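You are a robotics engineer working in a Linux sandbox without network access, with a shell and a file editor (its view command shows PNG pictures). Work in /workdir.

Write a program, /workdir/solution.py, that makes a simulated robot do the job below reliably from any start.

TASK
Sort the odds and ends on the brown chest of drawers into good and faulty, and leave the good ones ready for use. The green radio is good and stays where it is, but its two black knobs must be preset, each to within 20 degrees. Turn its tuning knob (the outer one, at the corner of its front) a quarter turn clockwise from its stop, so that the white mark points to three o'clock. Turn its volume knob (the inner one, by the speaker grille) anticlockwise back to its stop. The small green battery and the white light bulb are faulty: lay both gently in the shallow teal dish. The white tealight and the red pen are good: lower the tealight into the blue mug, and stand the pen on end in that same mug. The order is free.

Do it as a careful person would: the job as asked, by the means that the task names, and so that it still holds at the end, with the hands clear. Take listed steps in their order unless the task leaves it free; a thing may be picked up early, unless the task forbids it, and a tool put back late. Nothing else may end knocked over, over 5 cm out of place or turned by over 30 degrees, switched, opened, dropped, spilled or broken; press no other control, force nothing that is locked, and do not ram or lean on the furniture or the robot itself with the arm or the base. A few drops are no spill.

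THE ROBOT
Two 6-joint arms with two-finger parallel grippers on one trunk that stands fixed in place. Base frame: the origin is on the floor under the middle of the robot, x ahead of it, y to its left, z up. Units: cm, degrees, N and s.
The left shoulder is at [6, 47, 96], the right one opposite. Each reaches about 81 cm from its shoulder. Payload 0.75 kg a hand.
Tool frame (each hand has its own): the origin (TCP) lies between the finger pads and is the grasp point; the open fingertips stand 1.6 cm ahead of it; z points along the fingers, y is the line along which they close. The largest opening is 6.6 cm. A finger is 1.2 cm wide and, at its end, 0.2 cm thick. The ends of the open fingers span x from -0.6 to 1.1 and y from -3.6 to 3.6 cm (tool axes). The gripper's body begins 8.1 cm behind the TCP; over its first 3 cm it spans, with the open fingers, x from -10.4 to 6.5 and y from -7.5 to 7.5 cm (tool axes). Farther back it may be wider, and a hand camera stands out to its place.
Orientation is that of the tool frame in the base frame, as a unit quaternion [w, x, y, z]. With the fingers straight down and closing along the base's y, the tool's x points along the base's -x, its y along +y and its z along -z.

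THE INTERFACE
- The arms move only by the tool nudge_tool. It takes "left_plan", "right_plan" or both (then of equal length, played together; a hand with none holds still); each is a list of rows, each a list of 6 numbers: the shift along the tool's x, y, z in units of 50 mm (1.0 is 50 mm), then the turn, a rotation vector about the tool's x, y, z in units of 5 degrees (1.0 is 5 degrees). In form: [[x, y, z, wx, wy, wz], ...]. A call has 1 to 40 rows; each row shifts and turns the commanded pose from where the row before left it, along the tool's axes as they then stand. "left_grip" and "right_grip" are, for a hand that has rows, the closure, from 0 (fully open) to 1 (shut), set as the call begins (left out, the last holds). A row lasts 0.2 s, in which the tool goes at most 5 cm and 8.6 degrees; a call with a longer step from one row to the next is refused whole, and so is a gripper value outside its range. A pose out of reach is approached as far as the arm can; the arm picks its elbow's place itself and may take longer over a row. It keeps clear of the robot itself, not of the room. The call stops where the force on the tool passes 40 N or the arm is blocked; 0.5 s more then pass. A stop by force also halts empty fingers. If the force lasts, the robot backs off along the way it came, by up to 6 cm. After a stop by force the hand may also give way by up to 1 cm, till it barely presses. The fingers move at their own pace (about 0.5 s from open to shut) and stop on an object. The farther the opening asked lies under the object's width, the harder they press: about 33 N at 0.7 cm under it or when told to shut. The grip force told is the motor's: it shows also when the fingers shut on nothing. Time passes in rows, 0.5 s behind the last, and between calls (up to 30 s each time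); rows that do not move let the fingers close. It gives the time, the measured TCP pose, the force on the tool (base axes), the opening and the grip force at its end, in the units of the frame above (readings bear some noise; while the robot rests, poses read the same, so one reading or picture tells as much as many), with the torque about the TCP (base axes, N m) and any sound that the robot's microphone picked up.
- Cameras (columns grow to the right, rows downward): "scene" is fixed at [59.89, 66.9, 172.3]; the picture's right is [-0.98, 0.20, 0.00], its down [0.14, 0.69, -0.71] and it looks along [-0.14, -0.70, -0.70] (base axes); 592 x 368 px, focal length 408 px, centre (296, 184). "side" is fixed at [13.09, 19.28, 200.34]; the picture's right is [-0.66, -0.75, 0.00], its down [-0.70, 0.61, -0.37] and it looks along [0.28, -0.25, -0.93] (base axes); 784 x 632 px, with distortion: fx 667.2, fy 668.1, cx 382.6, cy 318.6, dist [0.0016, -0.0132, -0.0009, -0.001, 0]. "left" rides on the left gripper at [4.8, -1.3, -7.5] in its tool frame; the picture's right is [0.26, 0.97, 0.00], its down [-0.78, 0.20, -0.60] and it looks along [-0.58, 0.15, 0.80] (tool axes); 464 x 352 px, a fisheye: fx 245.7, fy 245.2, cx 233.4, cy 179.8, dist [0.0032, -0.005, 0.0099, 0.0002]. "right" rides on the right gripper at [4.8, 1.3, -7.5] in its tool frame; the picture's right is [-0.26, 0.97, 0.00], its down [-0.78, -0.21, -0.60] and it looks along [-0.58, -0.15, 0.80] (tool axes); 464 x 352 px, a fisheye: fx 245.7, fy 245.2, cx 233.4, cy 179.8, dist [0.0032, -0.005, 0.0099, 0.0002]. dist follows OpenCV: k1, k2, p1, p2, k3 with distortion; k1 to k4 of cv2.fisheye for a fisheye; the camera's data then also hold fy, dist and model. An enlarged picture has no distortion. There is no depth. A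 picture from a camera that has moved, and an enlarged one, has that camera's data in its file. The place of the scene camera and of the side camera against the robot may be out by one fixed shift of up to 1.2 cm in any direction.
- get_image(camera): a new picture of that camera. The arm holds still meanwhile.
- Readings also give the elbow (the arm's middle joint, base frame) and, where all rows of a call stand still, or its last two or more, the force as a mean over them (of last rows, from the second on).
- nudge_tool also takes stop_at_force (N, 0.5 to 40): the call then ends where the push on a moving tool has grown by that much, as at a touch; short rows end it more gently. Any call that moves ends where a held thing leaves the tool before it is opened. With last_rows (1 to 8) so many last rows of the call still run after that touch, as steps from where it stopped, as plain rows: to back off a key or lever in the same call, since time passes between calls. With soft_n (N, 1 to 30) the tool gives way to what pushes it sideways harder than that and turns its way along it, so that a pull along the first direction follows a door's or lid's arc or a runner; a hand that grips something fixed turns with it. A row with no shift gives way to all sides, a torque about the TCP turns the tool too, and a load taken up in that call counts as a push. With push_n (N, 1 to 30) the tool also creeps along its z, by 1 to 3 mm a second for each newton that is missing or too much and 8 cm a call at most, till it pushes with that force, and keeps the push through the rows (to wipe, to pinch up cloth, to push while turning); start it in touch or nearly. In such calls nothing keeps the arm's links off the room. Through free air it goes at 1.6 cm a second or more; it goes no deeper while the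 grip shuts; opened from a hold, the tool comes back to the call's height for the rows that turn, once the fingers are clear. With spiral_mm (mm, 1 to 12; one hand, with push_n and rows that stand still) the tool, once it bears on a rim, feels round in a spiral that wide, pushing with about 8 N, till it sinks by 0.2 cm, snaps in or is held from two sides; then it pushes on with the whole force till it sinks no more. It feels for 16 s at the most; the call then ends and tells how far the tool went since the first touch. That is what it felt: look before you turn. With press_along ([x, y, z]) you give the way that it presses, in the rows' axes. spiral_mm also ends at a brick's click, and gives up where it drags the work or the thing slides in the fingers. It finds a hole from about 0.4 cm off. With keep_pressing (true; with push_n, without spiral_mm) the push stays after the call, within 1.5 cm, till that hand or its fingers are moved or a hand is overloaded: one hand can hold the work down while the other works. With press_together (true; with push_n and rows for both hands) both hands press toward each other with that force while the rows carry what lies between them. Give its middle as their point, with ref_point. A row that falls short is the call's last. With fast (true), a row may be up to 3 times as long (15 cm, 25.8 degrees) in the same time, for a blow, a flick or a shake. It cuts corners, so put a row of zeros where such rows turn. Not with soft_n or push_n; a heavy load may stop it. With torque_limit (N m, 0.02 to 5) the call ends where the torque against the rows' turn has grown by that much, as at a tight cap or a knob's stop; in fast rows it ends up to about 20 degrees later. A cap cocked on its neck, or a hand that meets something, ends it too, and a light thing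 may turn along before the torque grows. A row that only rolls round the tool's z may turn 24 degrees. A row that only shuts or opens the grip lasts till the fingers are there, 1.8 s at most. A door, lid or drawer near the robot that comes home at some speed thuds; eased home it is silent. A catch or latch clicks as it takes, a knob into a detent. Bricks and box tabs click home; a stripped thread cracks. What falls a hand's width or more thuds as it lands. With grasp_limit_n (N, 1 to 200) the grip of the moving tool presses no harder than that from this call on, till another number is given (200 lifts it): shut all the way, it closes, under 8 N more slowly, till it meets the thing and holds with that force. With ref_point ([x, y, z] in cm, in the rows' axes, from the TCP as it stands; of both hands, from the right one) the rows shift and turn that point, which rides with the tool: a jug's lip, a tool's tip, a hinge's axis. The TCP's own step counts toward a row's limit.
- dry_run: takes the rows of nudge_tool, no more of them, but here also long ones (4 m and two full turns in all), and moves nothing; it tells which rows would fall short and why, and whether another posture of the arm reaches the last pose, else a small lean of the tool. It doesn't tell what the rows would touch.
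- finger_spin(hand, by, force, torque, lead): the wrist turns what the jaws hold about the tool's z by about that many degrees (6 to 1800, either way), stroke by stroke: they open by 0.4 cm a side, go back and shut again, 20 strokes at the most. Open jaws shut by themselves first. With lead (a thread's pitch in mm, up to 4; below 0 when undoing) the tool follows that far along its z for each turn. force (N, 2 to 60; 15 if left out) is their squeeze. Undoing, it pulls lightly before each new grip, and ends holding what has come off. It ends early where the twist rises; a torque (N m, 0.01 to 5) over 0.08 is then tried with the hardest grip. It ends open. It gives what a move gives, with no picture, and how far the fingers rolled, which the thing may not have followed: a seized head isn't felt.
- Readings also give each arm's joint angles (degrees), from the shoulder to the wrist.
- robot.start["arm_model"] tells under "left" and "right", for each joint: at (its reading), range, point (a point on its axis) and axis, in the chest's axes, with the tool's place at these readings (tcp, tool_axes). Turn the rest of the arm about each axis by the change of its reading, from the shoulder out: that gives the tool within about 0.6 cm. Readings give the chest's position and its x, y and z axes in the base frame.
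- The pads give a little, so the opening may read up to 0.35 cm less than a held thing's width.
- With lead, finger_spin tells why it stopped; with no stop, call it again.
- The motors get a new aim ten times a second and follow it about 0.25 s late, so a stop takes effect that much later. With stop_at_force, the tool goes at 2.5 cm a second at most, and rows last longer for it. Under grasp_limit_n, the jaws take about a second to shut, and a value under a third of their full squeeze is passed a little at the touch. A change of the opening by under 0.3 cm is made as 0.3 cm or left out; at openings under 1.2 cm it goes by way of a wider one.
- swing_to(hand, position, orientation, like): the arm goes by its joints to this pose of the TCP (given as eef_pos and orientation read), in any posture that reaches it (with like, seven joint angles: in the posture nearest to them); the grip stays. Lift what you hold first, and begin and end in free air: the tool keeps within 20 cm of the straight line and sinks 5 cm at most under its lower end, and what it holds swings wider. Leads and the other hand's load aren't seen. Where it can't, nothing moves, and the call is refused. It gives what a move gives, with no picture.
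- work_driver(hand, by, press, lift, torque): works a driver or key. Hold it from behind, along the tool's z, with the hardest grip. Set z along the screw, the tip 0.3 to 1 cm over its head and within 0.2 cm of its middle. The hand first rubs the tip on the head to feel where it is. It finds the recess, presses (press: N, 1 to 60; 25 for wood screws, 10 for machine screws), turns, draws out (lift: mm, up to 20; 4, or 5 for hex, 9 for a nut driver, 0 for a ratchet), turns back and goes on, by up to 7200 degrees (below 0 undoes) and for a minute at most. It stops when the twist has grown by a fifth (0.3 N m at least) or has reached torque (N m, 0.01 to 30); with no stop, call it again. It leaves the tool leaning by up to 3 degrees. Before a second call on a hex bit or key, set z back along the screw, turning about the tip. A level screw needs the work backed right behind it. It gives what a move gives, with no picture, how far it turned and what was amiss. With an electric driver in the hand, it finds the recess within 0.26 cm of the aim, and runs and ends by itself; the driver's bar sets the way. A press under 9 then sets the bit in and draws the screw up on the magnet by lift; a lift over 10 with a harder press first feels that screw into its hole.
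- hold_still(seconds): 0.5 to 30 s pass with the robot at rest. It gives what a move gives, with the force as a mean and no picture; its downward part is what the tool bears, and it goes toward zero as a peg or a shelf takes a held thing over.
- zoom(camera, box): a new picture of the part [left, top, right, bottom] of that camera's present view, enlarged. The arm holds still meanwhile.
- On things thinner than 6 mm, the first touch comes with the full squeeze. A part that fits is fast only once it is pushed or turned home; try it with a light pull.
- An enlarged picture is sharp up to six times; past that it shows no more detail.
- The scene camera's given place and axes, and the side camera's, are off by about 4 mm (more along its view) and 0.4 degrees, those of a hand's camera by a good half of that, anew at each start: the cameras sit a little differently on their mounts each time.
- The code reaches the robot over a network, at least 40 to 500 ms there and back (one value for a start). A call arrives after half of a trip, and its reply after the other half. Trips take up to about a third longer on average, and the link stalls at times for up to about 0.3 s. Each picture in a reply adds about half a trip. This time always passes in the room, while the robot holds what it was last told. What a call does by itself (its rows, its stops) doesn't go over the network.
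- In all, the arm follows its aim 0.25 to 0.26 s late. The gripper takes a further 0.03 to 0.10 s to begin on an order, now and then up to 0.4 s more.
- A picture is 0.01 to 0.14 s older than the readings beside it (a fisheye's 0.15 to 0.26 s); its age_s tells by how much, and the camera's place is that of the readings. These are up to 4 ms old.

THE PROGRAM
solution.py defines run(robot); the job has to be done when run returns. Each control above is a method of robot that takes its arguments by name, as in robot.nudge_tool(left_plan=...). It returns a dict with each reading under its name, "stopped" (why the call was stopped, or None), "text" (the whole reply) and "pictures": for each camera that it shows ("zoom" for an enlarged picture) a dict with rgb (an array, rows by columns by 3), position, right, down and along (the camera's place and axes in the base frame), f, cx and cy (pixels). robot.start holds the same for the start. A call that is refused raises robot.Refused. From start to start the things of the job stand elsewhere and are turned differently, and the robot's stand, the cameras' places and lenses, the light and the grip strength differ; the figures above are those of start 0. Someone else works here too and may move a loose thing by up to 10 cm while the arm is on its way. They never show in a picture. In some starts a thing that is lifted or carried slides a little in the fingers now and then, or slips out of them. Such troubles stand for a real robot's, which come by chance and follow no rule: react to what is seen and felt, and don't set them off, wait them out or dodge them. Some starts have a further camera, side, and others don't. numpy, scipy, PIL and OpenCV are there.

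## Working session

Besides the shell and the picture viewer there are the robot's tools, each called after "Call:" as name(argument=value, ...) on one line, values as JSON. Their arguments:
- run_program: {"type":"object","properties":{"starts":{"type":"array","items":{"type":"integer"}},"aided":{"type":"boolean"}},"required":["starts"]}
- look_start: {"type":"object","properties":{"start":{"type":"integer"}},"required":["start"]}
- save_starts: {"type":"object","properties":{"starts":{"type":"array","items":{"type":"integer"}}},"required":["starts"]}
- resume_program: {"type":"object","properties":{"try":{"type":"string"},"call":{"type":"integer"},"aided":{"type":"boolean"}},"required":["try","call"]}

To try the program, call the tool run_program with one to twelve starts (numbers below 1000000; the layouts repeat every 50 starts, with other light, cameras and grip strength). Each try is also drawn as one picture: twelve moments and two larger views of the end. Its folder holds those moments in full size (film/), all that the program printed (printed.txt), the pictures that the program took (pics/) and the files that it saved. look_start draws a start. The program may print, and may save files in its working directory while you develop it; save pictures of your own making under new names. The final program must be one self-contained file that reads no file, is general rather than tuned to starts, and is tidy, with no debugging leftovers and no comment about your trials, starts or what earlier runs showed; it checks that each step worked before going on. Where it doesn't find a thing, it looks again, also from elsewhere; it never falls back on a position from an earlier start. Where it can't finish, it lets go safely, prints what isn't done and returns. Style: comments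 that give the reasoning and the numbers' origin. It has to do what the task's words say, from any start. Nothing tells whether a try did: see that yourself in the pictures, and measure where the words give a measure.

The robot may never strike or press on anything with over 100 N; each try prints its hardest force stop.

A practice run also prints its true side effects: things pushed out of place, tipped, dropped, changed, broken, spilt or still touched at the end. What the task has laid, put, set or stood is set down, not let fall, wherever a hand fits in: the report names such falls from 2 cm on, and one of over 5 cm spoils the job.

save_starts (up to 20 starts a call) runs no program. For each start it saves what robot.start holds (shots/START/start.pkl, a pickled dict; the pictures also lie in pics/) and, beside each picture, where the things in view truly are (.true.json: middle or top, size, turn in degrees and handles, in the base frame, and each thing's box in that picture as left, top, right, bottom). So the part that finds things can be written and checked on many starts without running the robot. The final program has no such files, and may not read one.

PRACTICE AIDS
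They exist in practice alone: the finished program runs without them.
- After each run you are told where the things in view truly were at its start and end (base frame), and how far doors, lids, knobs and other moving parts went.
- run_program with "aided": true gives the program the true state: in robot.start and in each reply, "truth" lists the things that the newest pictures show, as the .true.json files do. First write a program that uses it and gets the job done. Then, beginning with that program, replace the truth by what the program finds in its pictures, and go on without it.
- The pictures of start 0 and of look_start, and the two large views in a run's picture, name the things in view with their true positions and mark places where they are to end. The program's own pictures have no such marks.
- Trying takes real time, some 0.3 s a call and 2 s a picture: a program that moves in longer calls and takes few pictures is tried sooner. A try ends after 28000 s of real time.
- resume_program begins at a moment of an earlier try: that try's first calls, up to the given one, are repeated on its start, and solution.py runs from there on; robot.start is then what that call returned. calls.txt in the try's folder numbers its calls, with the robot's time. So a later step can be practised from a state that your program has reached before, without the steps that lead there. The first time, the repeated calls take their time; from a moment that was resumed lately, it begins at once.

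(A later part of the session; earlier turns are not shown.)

Call:
run_program(starts=[17,19,202,205,209,210,211,212,214,215,216,218], aided=true)

```text
start 17: the program ran to its end; ended at 417 s after 177 calls; force stops 0; side effects: none; picture: runs/013_start17/film.png
truly, at the start (base frame, cm): radio tuning knob middle [53.1, -12.9, 91.6], turned to 0.0 degrees (shut 0.0, open 270.0); radio volume knob middle [53.1, -8.2, 91.6], turned to 90.0 degrees (shut 0.0, open 270.0); aa battery middle [30.9, -12.1, 86.7], turned -94.0 degrees; teal dish middle [51.0, -36.5, 87.6], turned -65.0 degrees; light bulb middle [32.8, -32.0, 88.9], turned 169.0 degrees; tealight middle [42.4, -1.7, 86.8], turned 152.0 degrees; mug middle [54.3, 20.0, 90.7], turned -57.0 degrees; pen middle [33.2, 16.1, 86.5], turned -12.0 degrees; mug top [53.3, 21.5, 86.7], turned -57.0 degrees; coaster middle [36.0, 26.0, 86.3], turned 0.0 degrees; radio middle [58.2, -3.0, 95.6], turned -90.0 degrees; radio cord middle [66.9, -18.0, 90.1]; top chest drawer middle [42.9, -7.0, 73.2], slid to 0.0 (shut 0.0, open 33.3)
truly, at the end (base frame, cm): radio tuning knob middle [53.0, -12.9, 91.6], turned to 89.8 degrees (shut 0.0, open 270.0); radio volume knob middle [53.0, -8.2, 91.6], turned to 0.1 degrees (shut 0.0, open 270.0); aa battery middle [51.4, -39.6, 87.3], turned 180.0 degrees; teal dish middle [51.0, -36.5, 87.6], turned -65.0 degrees; light bulb middle [51.4, -36.1, 89.5], turned 148.0 degrees; tealight middle [53.9, 20.7, 87.5], turned -179.0 degrees; mug middle [54.3, 20.0, 90.7], turned -57.0 degrees; pen middle [51.6, 23.3, 93.7], turned -48.0 degrees; mug top [53.3, 21.5, 86.7], turned -57.0 degrees; coaster middle [36.0, 26.0, 86.3], turned 0.0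 degrees; teaspoon middle [40.0, -63.0, 80.7], turned 10.0 degrees
truly, parts that move: radio tuning knob turns from 0 (shut) to 270 (open) degrees: 0 at the start, 0 to 89.8 on the way, 89.8 at the end; radio volume knob turns from 0 (shut) to 270 (open) degrees: 90 at the start, 0.1 to 90.2 on the way, 0.1 at the end; top chest drawer slides from 0 (shut) to 333 (open) mm: 0 at the start, 0 to 0 on the way, 0 at the end; second chest drawer slides from 0 (shut) to 333 (open) mm: 0 at the start, 0 to 0 on the way, 0 at the end; dial turns from 0 (shut) to 355 (open) degrees: 0 at the start, 0 to 0 on the way, 0 at the end
All done.
 178 calls, cpu 18

start 19: the program ran to its end; ended at 458 s after 193 calls; force stops 0; side effects: none; picture: runs/013_start19/film.png
truly, at the start (base frame, cm): radio tuning knob middle [53.1, -12.9, 91.6], turned to 0.0 degrees (shut 0.0, open 270.0); radio volume knob middle [53.1, -8.2, 91.6], turned to 90.0 degrees (shut 0.0, open 270.0); aa battery middle [30.8, -9.4, 86.7], turned 95.0 degrees; teal dish middle [58.1, -32.0, 87.6], turned 160.0 degrees; light bulb middle [39.1, -38.1, 88.9], turned -157.0 degrees; tealight middle [34.5, 3.1, 86.8], turned -72.0 degrees; mug middle [49.2, 26.8, 90.7], turned 96.0 degrees; pen middle [34.1, 13.6, 86.5], turned -5.0 degrees; coaster middle [36.0, 26.0, 86.3], turned 0.0 degrees; radio middle [58.2, -3.0, 95.6], turned -90.0 degrees; teaspoon middle [40.0, -63.0, 80.7], turned 10.0 degrees
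truly, at the end (base frame, cm): radio tuning knob middle [53.2, -12.7, 91.6], turned to 89.9 degrees (shut 0.0, open 270.0); radio volume knob middle [53.2, -8.1, 91.6], turned to 0.3 degrees (shut 0.0, open 270.0); aa battery middle [56.3, -29.8, 87.3], turned 30.0 degrees; teal dish middle [58.1, -32.0, 87.6], turned 159.0 degrees; light bulb middle [59.0, -32.2, 89.5], turned -121.0 degrees; tealight middle [49.1, 24.8, 87.5], turned -70.0 degrees; mug middle [49.2, 26.8, 90.7], turned 96.0 degrees; pen middle [51.4, 27.1, 93.7], turned -129.0 degrees; coaster middle [36.0, 26.0, 86.3], turned 0.0 degrees; teaspoon middle [40.0, -63.0, 80.7], turned 10.0 degrees
truly, parts that move: radio tuning knob turns from 0 (shut) to 270 (open) degrees: 0 at the start, 0 to 89.9 on the way, 89.9 at the end; radio volume knob turns from 0 (shut) to 270 (open) degrees: 90 at the start, 0.3 to 90.6 on the way, 0.3 at the end; top chest drawer slides from 0 (shut) to 333 (open) mm: 0 at the start, 0 to 0 on the way, 0 at the end; dial turns from 0 (shut) to 355 (open) degrees: 0 at the start, 0 to 0 on the way, 0 at the end; second chest drawer slides from 0 (shut) to 333 (open) mm: 0 at the start, 0 to 0 on the way, 0 at the end
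All done.
 194 calls, cpu 22

start 202: the program ran to its end; ended at 415 s after 185 calls; force stops 0; side effects: none; picture: runs/013_start202/film.png
truly, at the start (base frame, cm): radio tuning knob middle [58.1, -2.9, 91.6], turned to 0.0 degrees (shut 0.0, open 270.0); radio volume knob middle [58.1, 1.8, 91.6], turned to 90.0 degrees (shut 0.0, open 270.0); aa battery middle [38.3, 0.5, 86.7], turned -168.0 degrees; teal dish middle [61.2, -26.4, 87.6], turned 70.0 degrees; light bulb middle [37.5, -20.4, 88.9], turned 169.0 degrees; tealight middle [40.2, 15.2, 86.8], turned -44.0 degrees; mug middle [64.9, 30.3, 90.7], turned -37.0 degrees; pen middle [44.3, 23.6, 86.5], turned 166.0 degrees; mug top [63.5, 31.4, 86.7], turned -37.0 degrees; coaster middle [41.0, 36.0, 86.3], turned 0.0 degrees; radio middle [63.2, 7.0, 95.6], turned -90.0 degrees
truly, at the end (base frame, cm): radio tuning knob middle [57.8, -3.0, 91.6], turned to 90.2 degrees (shut 0.0, open 270.0); radio volume knob middle [57.9, 1.7, 91.6], turned to 0.0 degrees (shut 0.0, open 270.0); aa battery middle [60.1, -28.8, 87.3], turned 150.0 degrees; teal dish middle [61.2, -26.4, 87.6], turned 69.0 degrees; light bulb middle [62.3, -25.4, 89.5], turned 134.0 degrees; tealight middle [64.2, 31.1, 87.5], turned -1.0 degrees; mug middle [64.9, 30.3, 90.7], turned -38.0 degrees; pen middle [60.7, 31.4, 93.7], turned -178.0 degrees; coaster middle [41.0, 36.0, 86.3], turned 0.0 degrees; teaspoon middle [45.0, -53.0, 80.7], turned 10.0 degrees
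truly, parts that move: radio tuning knob turns from 0 (shut) to 270 (open) degrees: 0 at the start, 0 to 90.6 on the way, 90.2 at the end; radio volume knob turns from 0 (shut) to 270 (open) degrees: 90 at the start, -0 to 90 on the way, 0 at the end; top chest drawer slides from 0 (shut) to 333 (open) mm: 0 at the start, 0 to 0 on the way, 0 at the end; dial turns from 0 (shut) to 355 (open) degrees: 0 at the start, 0 to 0 on the way, 0 at the end; second chest drawer slides from 0 (shut) to 333 (open) mm: 0 at the start, 0 to 0 on the way, 0 at the end
All done.
 186 calls, cpu 20

start 205: the program ran to its end; ended at 409 s after 186 calls; force stops 0; side effects: none; picture: runs/013_start205/film.png
truly, at the start (base frame, cm): radio tuning knob middle [53.1, -7.9, 91.6], turned to 0.0 degrees (shut 0.0, open 270.0); radio volume knob middle [53.1, -3.2, 91.6], turned to 90.0 degrees (shut 0.0, open 270.0); aa battery middle [45.3, -10.7, 86.7], turned -39.0 degrees; teal dish middle [56.7, -29.8, 87.6], turned -63.0 degrees; light bulb middle [36.1, -35.0, 88.9], turned 83.0 degrees; tealight middle [41.2, 6.7, 86.8], turned 44.0 degrees; mug middle [49.8, 24.8, 90.7], turned 88.0 degrees; pen middle [39.0, 15.2, 86.5], turned 0.0 degrees; coaster middle [36.0, 31.0, 86.3], turned 0.0 degrees; radio middle [58.2, 2.0, 95.6], turned -90.0 degrees; radio cord middle [66.9, -13.0, 90.1]; radio plug middle [67.0, -13.0, 88.1], turned 0.0 degrees
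truly, at the end (base frame, cm): radio tuning knob middle [53.2, -7.8, 91.6], turned to 89.9 degrees (shut 0.0, open 270.0); radio volume knob middle [53.2, -3.2, 91.6], turned to 0.0 degrees (shut 0.0, open 270.0); aa battery middle [55.2, -27.7, 87.3], turned 30.0 degrees; teal dish middle [56.7, -29.8, 87.6], turned -63.0 degrees; light bulb middle [58.4, -30.4, 89.6], turned -121.0 degrees; tealight middle [48.5, 22.8, 87.5], turned 48.0 degrees; mug middle [49.8, 24.8, 90.7], turned 89.0 degrees; pen middle [51.7, 25.1, 93.7], turned -98.0 degrees; coaster middle [36.0, 31.0, 86.3], turned 0.0 degrees; teaspoon middle [40.0, -58.0, 80.7], turned 10.0 degrees
truly, parts that move: radio tuning knob turns from 0 (shut) to 270 (open) degrees: 0 at the start, 0 to 89.9 on the way, 89.9 at the end; radio volume knob turns from 0 (shut) to 270 (open) degrees: 90 at the start, 0 to 91 on the way, 0 at the end; top chest drawer slides from 0 (shut) to 333 (open) mm: 0 at the start, 0 to 0 on the way, 0 at the end; dial turns from 0 (shut) to 355 (open) degrees: 0 at the start, 0 to 0 on the way, 0 at the end
All done.
 187 calls, cpu 20

start 209: the program ran to its end; ended at 422 s after 186 calls; force stops 0; side effects: none; picture: runs/013_start209/film.png
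truly, at the start (base frame, cm): radio tuning knob middle [58.1, -7.9, 91.6], turned to 0.0 degrees (shut 0.0, open 270.0); radio volume knob middle [58.1, -3.2, 91.6], turned to 90.0 degrees (shut 0.0, open 270.0); aa battery middle [36.3, -14.4, 86.7], turned -92.0 degrees; teal dish middle [65.2, -30.0, 87.6], turned -93.0 degrees; light bulb middle [52.2, -25.3, 88.9], turned -73.0 degrees; tealight middle [34.7, -0.9, 86.8], turned 36.0 degrees; mug middle [56.5, 29.1, 90.7], turned 117.0 degrees; pen middle [37.9, 21.1, 86.5], turned 154.0 degrees; mug top [57.3, 27.5, 86.7], turned 117.0 degrees; coaster middle [41.0, 31.0, 86.3], turned 0.0 degrees; teaspoon middle [45.0, -58.0, 80.7], turned 10.0 degrees; radio middle [63.2, 2.0, 95.6], turned -90.0 degrees
truly, at the end (base frame, cm): radio tuning knob middle [57.8, -7.9, 91.6], turned to 89.8 degrees (shut 0.0, open 270.0); radio volume knob middle [57.9, -3.3, 91.6], turned to 0.0 degrees (shut 0.0, open 270.0); aa battery middle [65.7, -33.1, 87.3], turned -180.0 degrees; teal dish middle [65.2, -30.0, 87.6], turned -93.0 degrees; light bulb middle [64.5, -29.5, 89.5], turned 30.0 degrees; tealight middle [57.2, 26.6, 87.5], turned 77.0 degrees; mug middle [56.4, 29.0, 90.7], turned 116.0 degrees; pen middle [57.1, 30.0, 93.7], turned -82.0 degrees; mug top [57.2, 27.3, 86.7], turned 116.0 degrees; coaster middle [41.0, 31.0, 86.3], turned 0.0 degrees; teaspoon middle [45.0, -58.0, 80.7], turned 10.0 degrees
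truly, parts that move: radio tuning knob turns from 0 (shut) to 270 (open) degrees: 0 at the start, 0 to 93.7 on the way, 89.8 at the end; radio volume knob turns from 0 (shut) to 270 (open) degrees: 90 at the start, -0 to 90.2 on the way, 0 at the end; top chest drawer slides from 0 (shut) to 333 (open) mm: 0 at the start, 0 to 0 on the way, 0 at the end; second chest drawer slides from 0 (shut) to 333 (open) mm: 0 at the start, 0 to 0 on the way, 0 at the end; dial turns from 0 (shut) to 355 (open) degrees: 0 at the start, 0 to 0 on the way, 0 at the end
All done.
 187 calls, cpu 19

start 210: the program ran to its end; ended at 428 s after 191 calls; force stops 0; side effects: none; picture: runs/013_start210/film.png
truly, at the start (base frame, cm): radio tuning knob middle [53.1, -7.9, 91.6], turned to 0.0 degrees (shut 0.0, open 270.0); radio volume knob middle [53.1, -3.2, 91.6], turned to 90.0 degrees (shut 0.0, open 270.0); aa battery middle [29.8, -13.1, 86.7], turned -52.0 degrees; teal dish middle [56.4, -31.4, 87.6], turned 11.0 degrees; light bulb middle [38.8, -37.4, 88.9], turned -146.0 degrees; tealight middle [37.4, -4.4, 86.8], turned -121.0 degrees; mug middle [54.3, 27.4, 90.7], turned -36.0 degrees; pen middle [33.6, 13.3, 86.5], turned -50.0 degrees; mug top [52.8, 28.5, 86.7], turned -36.0 degrees; radio middle [58.2, 2.0, 95.6], turned -90.0 degrees; coaster middle [36.0, 31.0, 86.3], turned 0.0 degrees; radio cord middle [66.9, -13.0, 90.1]; top chest drawer middle [42.9, -2.0, 73.2], slid to 0.0 (shut 0.0, open 33.3); radio plug middle [67.0, -13.0, 88.1], turned 0.0 degrees
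truly, at the end (base frame, cm): radio tuning knob middle [53.1, -7.8, 91.6], turned to 90.0 degrees (shut 0.0, open 270.0); radio volume knob middle [53.1, -3.2, 91.6], turned to 0.0 degrees (shut 0.0, open 270.0); aa battery middle [53.6, -28.9, 87.3], turned -121.0 degrees; teal dish middle [56.4, -31.4, 87.6], turned 11.0 degrees; light bulb middle [57.3, -31.1, 89.5], turned -91.0 degrees; tealight middle [52.7, 27.9, 87.5], turned -92.0 degrees; mug middle [54.2, 27.5, 90.7], turned -36.0 degrees; pen middle [52.9, 31.2, 93.7], turned -93.0 degrees; mug top [52.8, 28.5, 86.7], turned -36.0 degrees; coaster middle [36.0, 31.0, 86.3], turned 0.0 degrees; teaspoon middle [40.0, -58.0, 80.7], turned 10.0 degrees
truly, parts that move: radio tuning knob turns from 0 (shut) to 270 (open) degrees: 0 at the start, 0 to 91.7 on the way, 90 at the end; radio volume knob turns from 0 (shut) to 270 (open) degrees: 90 at the start, 0 to 91.1 on the way, 0 at the end; top chest drawer slides from 0 (shut) to 333 (open) mm: 0 at the start, 0 to 0 on the way, 0 at the end; dial turns from 0 (shut) to 355 (open) degrees: 0 at the start, 0 to 0 on the way, 0 at the end; second chest drawer slides from 0 (shut) to 333 (open) mm: 0 at the start, 0 to 0 on the way, 0 at the end
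All done.
 192 calls, cpu 19

start 211: the program ran to its end; ended at 415 s after 187 calls; force stops 0; side effects: none; picture: runs/013_start211/film.png
truly, at the start (base frame, cm): radio tuning knob middle [53.1, -12.9, 91.6], turned to 0.0 degrees (shut 0.0, open 270.0); radio volume knob middle [53.1, -8.2, 91.6], turned to 90.0 degrees (shut 0.0, open 270.0); aa battery middle [47.2, -16.1, 86.7], turned 59.0 degrees; teal dish middle [55.2, -38.8, 87.6], turned 70.0 degrees; light bulb middle [36.4, -18.7, 88.9], turned -158.0 degrees; tealight middle [41.2, -7.6, 86.8], turned 34.0 degrees; mug middle [55.6, 17.8, 90.7], turned -100.0 degrees; pen middle [43.1, 3.7, 86.5], turned -60.0 degrees; mug top [55.9, 19.6, 86.7], turned -100.0 degrees; coaster middle [36.0, 26.0, 86.3], turned 0.0 degrees; radio middle [58.2, -3.0, 95.6], turned -90.0 degrees
truly, at the end (base frame, cm): radio tuning knob middle [52.9, -12.9, 91.6], turned to 90.0 degrees (shut 0.0, open 270.0); radio volume knob middle [53.0, -8.2, 91.6], turned to 0.3 degrees (shut 0.0, open 270.0); aa battery middle [54.6, -42.1, 87.3], turned -1.0 degrees; teal dish middle [55.2, -38.8, 87.6], turned 70.0 degrees; light bulb middle [55.8, -38.4, 89.5], turned 148.0 degrees; tealight middle [56.1, 18.7, 87.5], turned 55.0 degrees; mug middle [55.6, 17.8, 90.7], turned -100.0 degrees; pen middle [54.0, 21.7, 93.6], turned -39.0 degrees; mug top [55.9, 19.6, 86.7], turned -100.0 degrees; coaster middle [36.0, 26.0, 86.3], turned 0.0 degrees; teaspoon middle [40.0, -63.0, 80.7], turned 10.0 degrees
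truly, parts that move: radio tuning knob turns from 0 (shut) to 270 (open) degrees: 0 at the start, 0 to 90 on the way, 90 at the end; radio volume knob turns from 0 (shut) to 270 (open) degrees: 90 at the start, 0.3 to 91.4 on the way, 0.3 at the end; top chest drawer slides from 0 (shut) to 333 (open) mm: 0 at the start, 0 to 0 on the way, 0 at the end; dial turns from 0 (shut) to 355 (open) degrees: 0 at the start, 0 to 0 on the way, 0 at the end
All done.
 188 calls, cpu 17

start 212: the program ran to its end; ended at 479 s after 189 calls; force stops 0; side effects: none; picture: runs/013_start212/film.png
truly, at the start (base frame, cm): radio tuning knob middle [53.1, -7.9, 91.6], turned to 0.0 degrees (shut 0.0, open 270.0); radio volume knob middle [53.1, -3.2, 91.6], turned to 90.0 degrees (shut 0.0, open 270.0); aa battery middle [37.2, -20.6, 86.7], turned -168.0 degrees; teal dish middle [61.3, -30.8, 87.6], turned 3.0 degrees; light bulb middle [35.9, -36.5, 88.9], turned 91.0 degrees; tealight middle [46.1, -4.1, 86.8], turned -176.0 degrees; mug middle [61.9, 26.3, 90.7], turned 30.0 degrees; pen middle [32.7, 14.2, 86.5], turned -101.0 degrees; mug top [60.3, 25.4, 86.7], turned 30.0 degrees; radio middle [58.2, 2.0, 95.6], turned -90.0 degrees; coaster middle [36.0, 31.0, 86.3], turned 0.0 degrees; radio cord middle [66.9, -13.0, 90.1]; radio plug middle [67.0, -13.0, 88.1], turned 0.0 degrees; top chest drawer middle [42.9, -2.0, 73.2], slid to 0.0 (shut 0.0, open 33.3)
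truly, at the end (base frame, cm): radio tuning knob middle [53.1, -7.9, 91.6], turned to 89.9 degrees (shut 0.0, open 270.0); radio volume knob middle [53.1, -3.2, 91.6], turned to -0.0 degrees (shut 0.0, open 270.0); aa battery middle [58.9, -30.2, 87.3], turned -89.0 degrees; teal dish middle [61.3, -30.8, 87.6], turned 3.0 degrees; light bulb middle [62.7, -29.9, 89.5], turned -62.0 degrees; tealight middle [60.5, 24.8, 87.5], turned -180.0 degrees; mug middle [61.9, 26.3, 90.7], turned 30.0 degrees; pen middle [58.6, 27.3, 93.7], turned -54.0 degrees; coaster middle [36.0, 31.0, 86.3], turned 0.0 degrees; teaspoon middle [40.0, -58.0, 80.7], turned 10.0 degrees
truly, parts that move: radio tuning knob turns from 0 (shut) to 270 (open) degrees: 0 at the start, 0 to 93.3 on the way, 89.9 at the end; radio volume knob turns from 0 (shut) to 270 (open) degrees: 90 at the start, -0 to 90.4 on the way, -0 at the end; top chest drawer slides from 0 (shut) to 333 (open) mm: 0 at the start, 0 to 0 on the way, 0 at the end; dial turns from 0 (shut) to 355 (open) degrees: 0 at the start, 0 to 0 on the way, 0 at the end; second chest drawer slides from 0 (shut) to 333 (open) mm: 0 at the start, 0 to 0 on the way, 0 at the end
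Trouble: the pen has been moved.
All done.
 190 calls, cpu 28

start 214: the program ran to its end; ended at 427 s after 189 calls; force stops 0; side effects: none; picture: runs/013_start214/film.png
truly, at the start (base frame, cm): radio tuning knob middle [58.1, -12.9, 91.6], turned to 0.0 degrees (shut 0.0, open 270.0); radio volume knob middle [58.1, -8.2, 91.6], turned to 90.0 degrees (shut 0.0, open 270.0); aa battery middle [46.6, -9.7, 86.7], turned -100.0 degrees; teal dish middle [66.3, -34.5, 87.6], turned 138.0 degrees; light bulb middle [47.6, -30.8, 88.9], turned -70.0 degrees; tealight middle [35.0, 0.8, 86.8], turned 173.0 degrees; mug middle [56.4, 27.4, 90.7], turned 62.0 degrees; pen middle [40.4, 11.5, 86.5], turned 62.0 degrees; mug top [55.6, 25.8, 86.7], turned 62.0 degrees; coaster middle [41.0, 26.0, 86.3], turned 0.0 degrees; radio middle [63.2, -3.0, 95.6], turned -90.0 degrees
truly, at the end (base frame, cm): radio tuning knob middle [58.1, -12.9, 91.6], turned to 90.0 degrees (shut 0.0, open 270.0); radio volume knob middle [58.0, -8.2, 91.6], turned to 0.0 degrees (shut 0.0, open 270.0); aa battery middle [66.7, -38.0, 87.3], turned -179.0 degrees; teal dish middle [66.3, -34.5, 87.6], turned 138.0 degrees; light bulb middle [66.9, -34.1, 89.5], turned 149.0 degrees; tealight middle [55.3, 25.4, 87.5], turned -156.0 degrees; mug middle [56.4, 27.4, 90.7], turned 63.0 degrees; pen middle [57.4, 27.8, 93.7], turned -129.0 degrees; mug top [55.6, 25.8, 86.7], turned 63.0 degrees; coaster middle [41.0, 26.0, 86.3], turned 0.0 degrees; teaspoon middle [45.0, -63.0, 80.7], turned 10.0 degrees
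truly, parts that move: radio tuning knob turns from 0 (shut) to 270 (open) degrees: 0 at the start, 0 to 90 on the way, 90 at the end; radio volume knob turns from 0 (shut) to 270 (open) degrees: 90 at the start, -0 to 90.1 on the way, 0 at the end; top chest drawer slides from 0 (shut) to 333 (open) mm: 0 at the start, 0 to 0 on the way, 0 at the end; second chest drawer slides from 0 (shut) to 333 (open) mm: 0 at the start, 0 to 0 on the way, 0 at the end; dial turns from 0 (shut) to 355 (open) degrees: 0 at the start, 0 to 0 on the way, 0 at the end
Trouble: the fingers didn't open.
All done.
 190 calls, cpu 21

start 215: the program ran to its end; ended at 1279 s after 485 calls; force stops 0; side effects: battery was dropped, not set down; picture: runs/013_start215/film.png
truly, at the start (base frame, cm): radio tuning knob middle [53.1, -7.9, 91.6], turned to 0.0 degrees (shut 0.0, open 270.0); radio volume knob middle [53.1, -3.2, 91.6], turned to 90.0 degrees (shut 0.0, open 270.0); aa battery middle [47.7, -7.8, 86.7], turned -67.0 degrees; teal dish middle [47.8, -33.6, 87.6], turned 86.0 degrees; light bulb middle [32.6, -36.1, 88.9], turned -76.0 degrees; tealight middle [34.7, 18.3, 86.8], turned -153.0 degrees; mug middle [51.1, 27.6, 90.7], turned -111.0 degrees; pen middle [48.3, 9.4, 86.5], turned 123.0 degrees; mug top [51.7, 29.3, 86.7], turned -111.0 degrees; coaster middle [36.0, 31.0, 86.3], turned 0.0 degrees; teaspoon middle [40.0, -58.0, 80.7], turned 10.0 degrees; radio middle [58.2, 2.0, 95.6], turned -90.0 degrees
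truly, at the end (base frame, cm): radio tuning knob middle [53.0, -7.9, 91.6], turned to 90.1 degrees (shut 0.0, open 270.0); radio volume knob middle [53.0, -3.2, 91.6], turned to 0.6 degrees (shut 0.0, open 270.0); aa battery middle [37.2, -54.8, 80.7], turned -67.0 degrees; teal dish middle [47.8, -33.6, 87.6], turned 86.0 degrees; light bulb middle [47.6, -33.7, 89.5], turned 149.0 degrees; tealight middle [51.7, 29.9, 87.5], turned -149.0 degrees; mug middle [51.0, 27.7, 90.7], turned -111.0 degrees; pen middle [51.6, 26.5, 93.7], turned -88.0 degrees; mug top [51.7, 29.3, 86.7], turned -111.0 degrees; coaster middle [36.0, 31.0, 86.3], turned 0.0 degrees; teaspoon middle [40.0, -58.0, 80.7], turned 10.0 degrees
truly, parts that move: radio tuning knob turns from 0 (shut) to 270 (open) degrees: 0 at the start, 0 to 91.2 on the way, 90.1 at the end; radio volume knob turns from 0 (shut) to 270 (open) degrees: 90 at the start, 0.6 to 90.5 on the way, 0.6 at the end; top chest drawer slides from 0 (shut) to 333 (open) mm: 0 at the start, 0 to 0 on the way, 0 at the end; dial turns from 0 (shut) to 355 (open) degrees: 0 at the start, 0 to 0 on the way, 0 at the end
Trouble: the battery slipped out of the hand.
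Trouble: the battery wasn't found.
Trouble: the battery wasn't found.
Trouble: the battery wasn't found.
Trouble: the battery wasn't found.
Trouble: the battery wasn't found.
Trouble: the battery wasn't found.
Trouble: the battery wasn't found.
Trouble: the battery wasn't found.
Trouble: the battery wasn't found.
Trouble: the battery wasn't found.
Trouble: the battery wasn't found.
Not done: battery
 486 calls, cpu 83

start 216: the program ran to its end; ended at 497 s after 197 calls; force stops 0; side effects: none; picture: runs/013_start216/film.png
truly, at the start (base frame, cm): radio tuning knob middle [58.1, -7.9, 91.6], turned to 0.0 degrees (shut 0.0, open 270.0); radio volume knob middle [58.1, -3.2, 91.6], turned to 90.0 degrees (shut 0.0, open 270.0); aa battery middle [46.0, -9.8, 86.7], turned -26.0 degrees; teal dish middle [67.3, -27.4, 87.6], turned -76.0 degrees; light bulb middle [49.5, -36.4, 88.9], turned 21.0 degrees; tealight middle [40.3, 6.5, 86.8], turned -111.0 degrees; mug middle [63.6, 21.0, 90.7], turned -9.0 degrees; pen middle [50.9, 7.1, 86.5], turned 88.0 degrees; coaster middle [41.0, 31.0, 86.3], turned 0.0 degrees; teaspoon middle [45.0, -58.0, 80.7], turned 10.0 degrees; radio middle [63.2, 2.0, 95.6], turned -90.0 degrees
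truly, at the end (base frame, cm): radio tuning knob middle [58.1, -7.8, 91.6], turned to 90.1 degrees (shut 0.0, open 270.0); radio volume knob middle [58.1, -3.1, 91.6], turned to 0.0 degrees (shut 0.0, open 270.0); aa battery middle [67.3, -30.0, 87.3], turned 15.0 degrees; teal dish middle [67.3, -27.4, 87.6], turned -76.0 degrees; light bulb middle [67.1, -27.0, 89.5], turned 30.0 degrees; tealight middle [62.3, 20.5, 87.5], turned -86.0 degrees; mug middle [63.6, 21.0, 90.7], turned -9.0 degrees; pen middle [60.0, 23.2, 93.7], turned 138.0 degrees; coaster middle [41.0, 31.0, 86.3], turned 0.0 degrees; teaspoon middle [45.0, -58.0, 80.7], turned 10.0 degrees
truly, parts that move: radio tuning knob turns from 0 (shut) to 270 (open) degrees: 0 at the start, 0 to 90.6 on the way, 90.1 at the end; radio volume knob turns from 0 (shut) to 270 (open) degrees: 90 at the start, 0 to 90.6 on the way, 0 at the end; top chest drawer slides from 0 (shut) to 333 (open) mm: 0 at the start, 0 to 0 on the way, 0 at the end; second chest drawer slides from 0 (shut) to 333 (open) mm: 0 at the start, 0 to 0 on the way, 0 at the end; dial turns from 0 (shut) to 355 (open) degrees: 0 at the start, 0 to 0 on the way, 0 at the end
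All done.
 198 calls, cpu 21

start 218: the program ran to its end; ended at 408 s after 187 calls; force stops 0; side effects: none; picture: runs/013_start218/film.png
truly, at the start (base frame, cm): radio tuning knob middle [58.1, -12.9, 91.6], turned to 0.0 degrees (shut 0.0, open 270.0); radio volume knob middle [58.1, -8.2, 91.6], turned to 90.0 degrees (shut 0.0, open 270.0); aa battery middle [39.2, -13.0, 86.7], turned 62.0 degrees; teal dish middle [61.5, -37.0, 87.6], turned -105.0 degrees; light bulb middle [36.2, -26.9, 88.9], turned -109.0 degrees; tealight middle [44.5, 11.1, 86.8], turned -54.0 degrees; mug middle [63.8, 18.8, 90.7], turned -132.0 degrees; pen middle [44.6, -4.5, 86.5], turned -90.0 degrees; mug top [65.0, 20.1, 86.7], turned -132.0 degrees; coaster middle [41.0, 26.0, 86.3], turned 0.0 degrees; radio middle [63.2, -3.0, 95.6], turned -90.0 degrees
truly, at the end (base frame, cm): radio tuning knob middle [58.2, -12.8, 91.6], turned to 90.2 degrees (shut 0.0, open 270.0); radio volume knob middle [58.2, -8.1, 91.6], turned to 0.4 degrees (shut 0.0, open 270.0); aa battery middle [58.9, -35.8, 87.3], turned 45.0 degrees; teal dish middle [61.5, -37.0, 87.6], turned -105.0 degrees; light bulb middle [63.2, -37.1, 89.5], turned -106.0 degrees; tealight middle [65.8, 19.8, 87.5], turned -7.0 degrees; mug middle [63.8, 18.8, 90.7], turned -132.0 degrees; pen middle [63.2, 22.0, 93.7], turned -39.0 degrees; mug top [65.0, 20.1, 86.7], turned -132.0 degrees; coaster middle [41.0, 26.0, 86.3], turned 0.0 degrees; teaspoon middle [45.0, -63.0, 80.7], turned 10.0 degrees
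truly, parts that move: radio tuning knob turns from 0 (shut) to 270 (open) degrees: 0 at the start, 0 to 90.7 on the way, 90.2 at the end; radio volume knob turns from 0 (shut) to 270 (open) degrees: 90 at the start, 0.4 to 91.5 on the way, 0.4 at the end; top chest drawer slides from 0 (shut) to 333 (open) mm: 0 at the start, 0 to 0 on the way, 0 at the end; second chest drawer slides from 0 (shut) to 333 (open) mm: 0 at the start, 0 to 0 on the way, 0 at the end; dial turns from 0 (shut) to 355 (open) degrees: 0 at the start, 0 to 0 on the way, 0 at the end
All done.
 188 calls, cpu 20
```

```bash
cd /workdir; ls; wc -l src/*; ls runs 2>/dev/null | tail -20
```

```text
__pycache__
base0.py
dbg1.py
dbg2.py
dbg3.py
dbg4.py
dev.py
dump.py
e2.py
e2b.py
e3.py
fin.py
fit0.py
ft.py
kin0.py
kin1.py
lagfit.py
mk.sh
mont.py
mv.py
ph.py
ph2.py
pics
pnp.py
poseerr.pkl
rc.py
rk.py
rp.py
rs.py
runs
shots
solution.py
src
src_v8
start0
sub.py
t1.py
t2.py
t3.py
t4.py
t5.py
t6.py
tp1.py
tp2.py
tune.py
tunef.py
tv1.py
tv2.py
tv3.py
tv4.py
tv5.py
tv6.py
tv7.py
tv8.py
util.py
v
zdev.py
  127 src/a_head.py
   98 src/b_things.py
  111 src/c_kin.py
  228 src/d_view.py
  301 src/e_world.py
  170 src/f_arm.py
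  320 src/g_plan.py
  332 src/h_job.py
 1687 total
011_start50
011_start52
011_start54
011_start63
011_start68
012_start17
012_start19
012_start52
013_start17
013_start19
013_start202
013_start205
013_start209
013_start210
013_start211
013_start212
013_start214
013_start215
013_start216
013_start218
```

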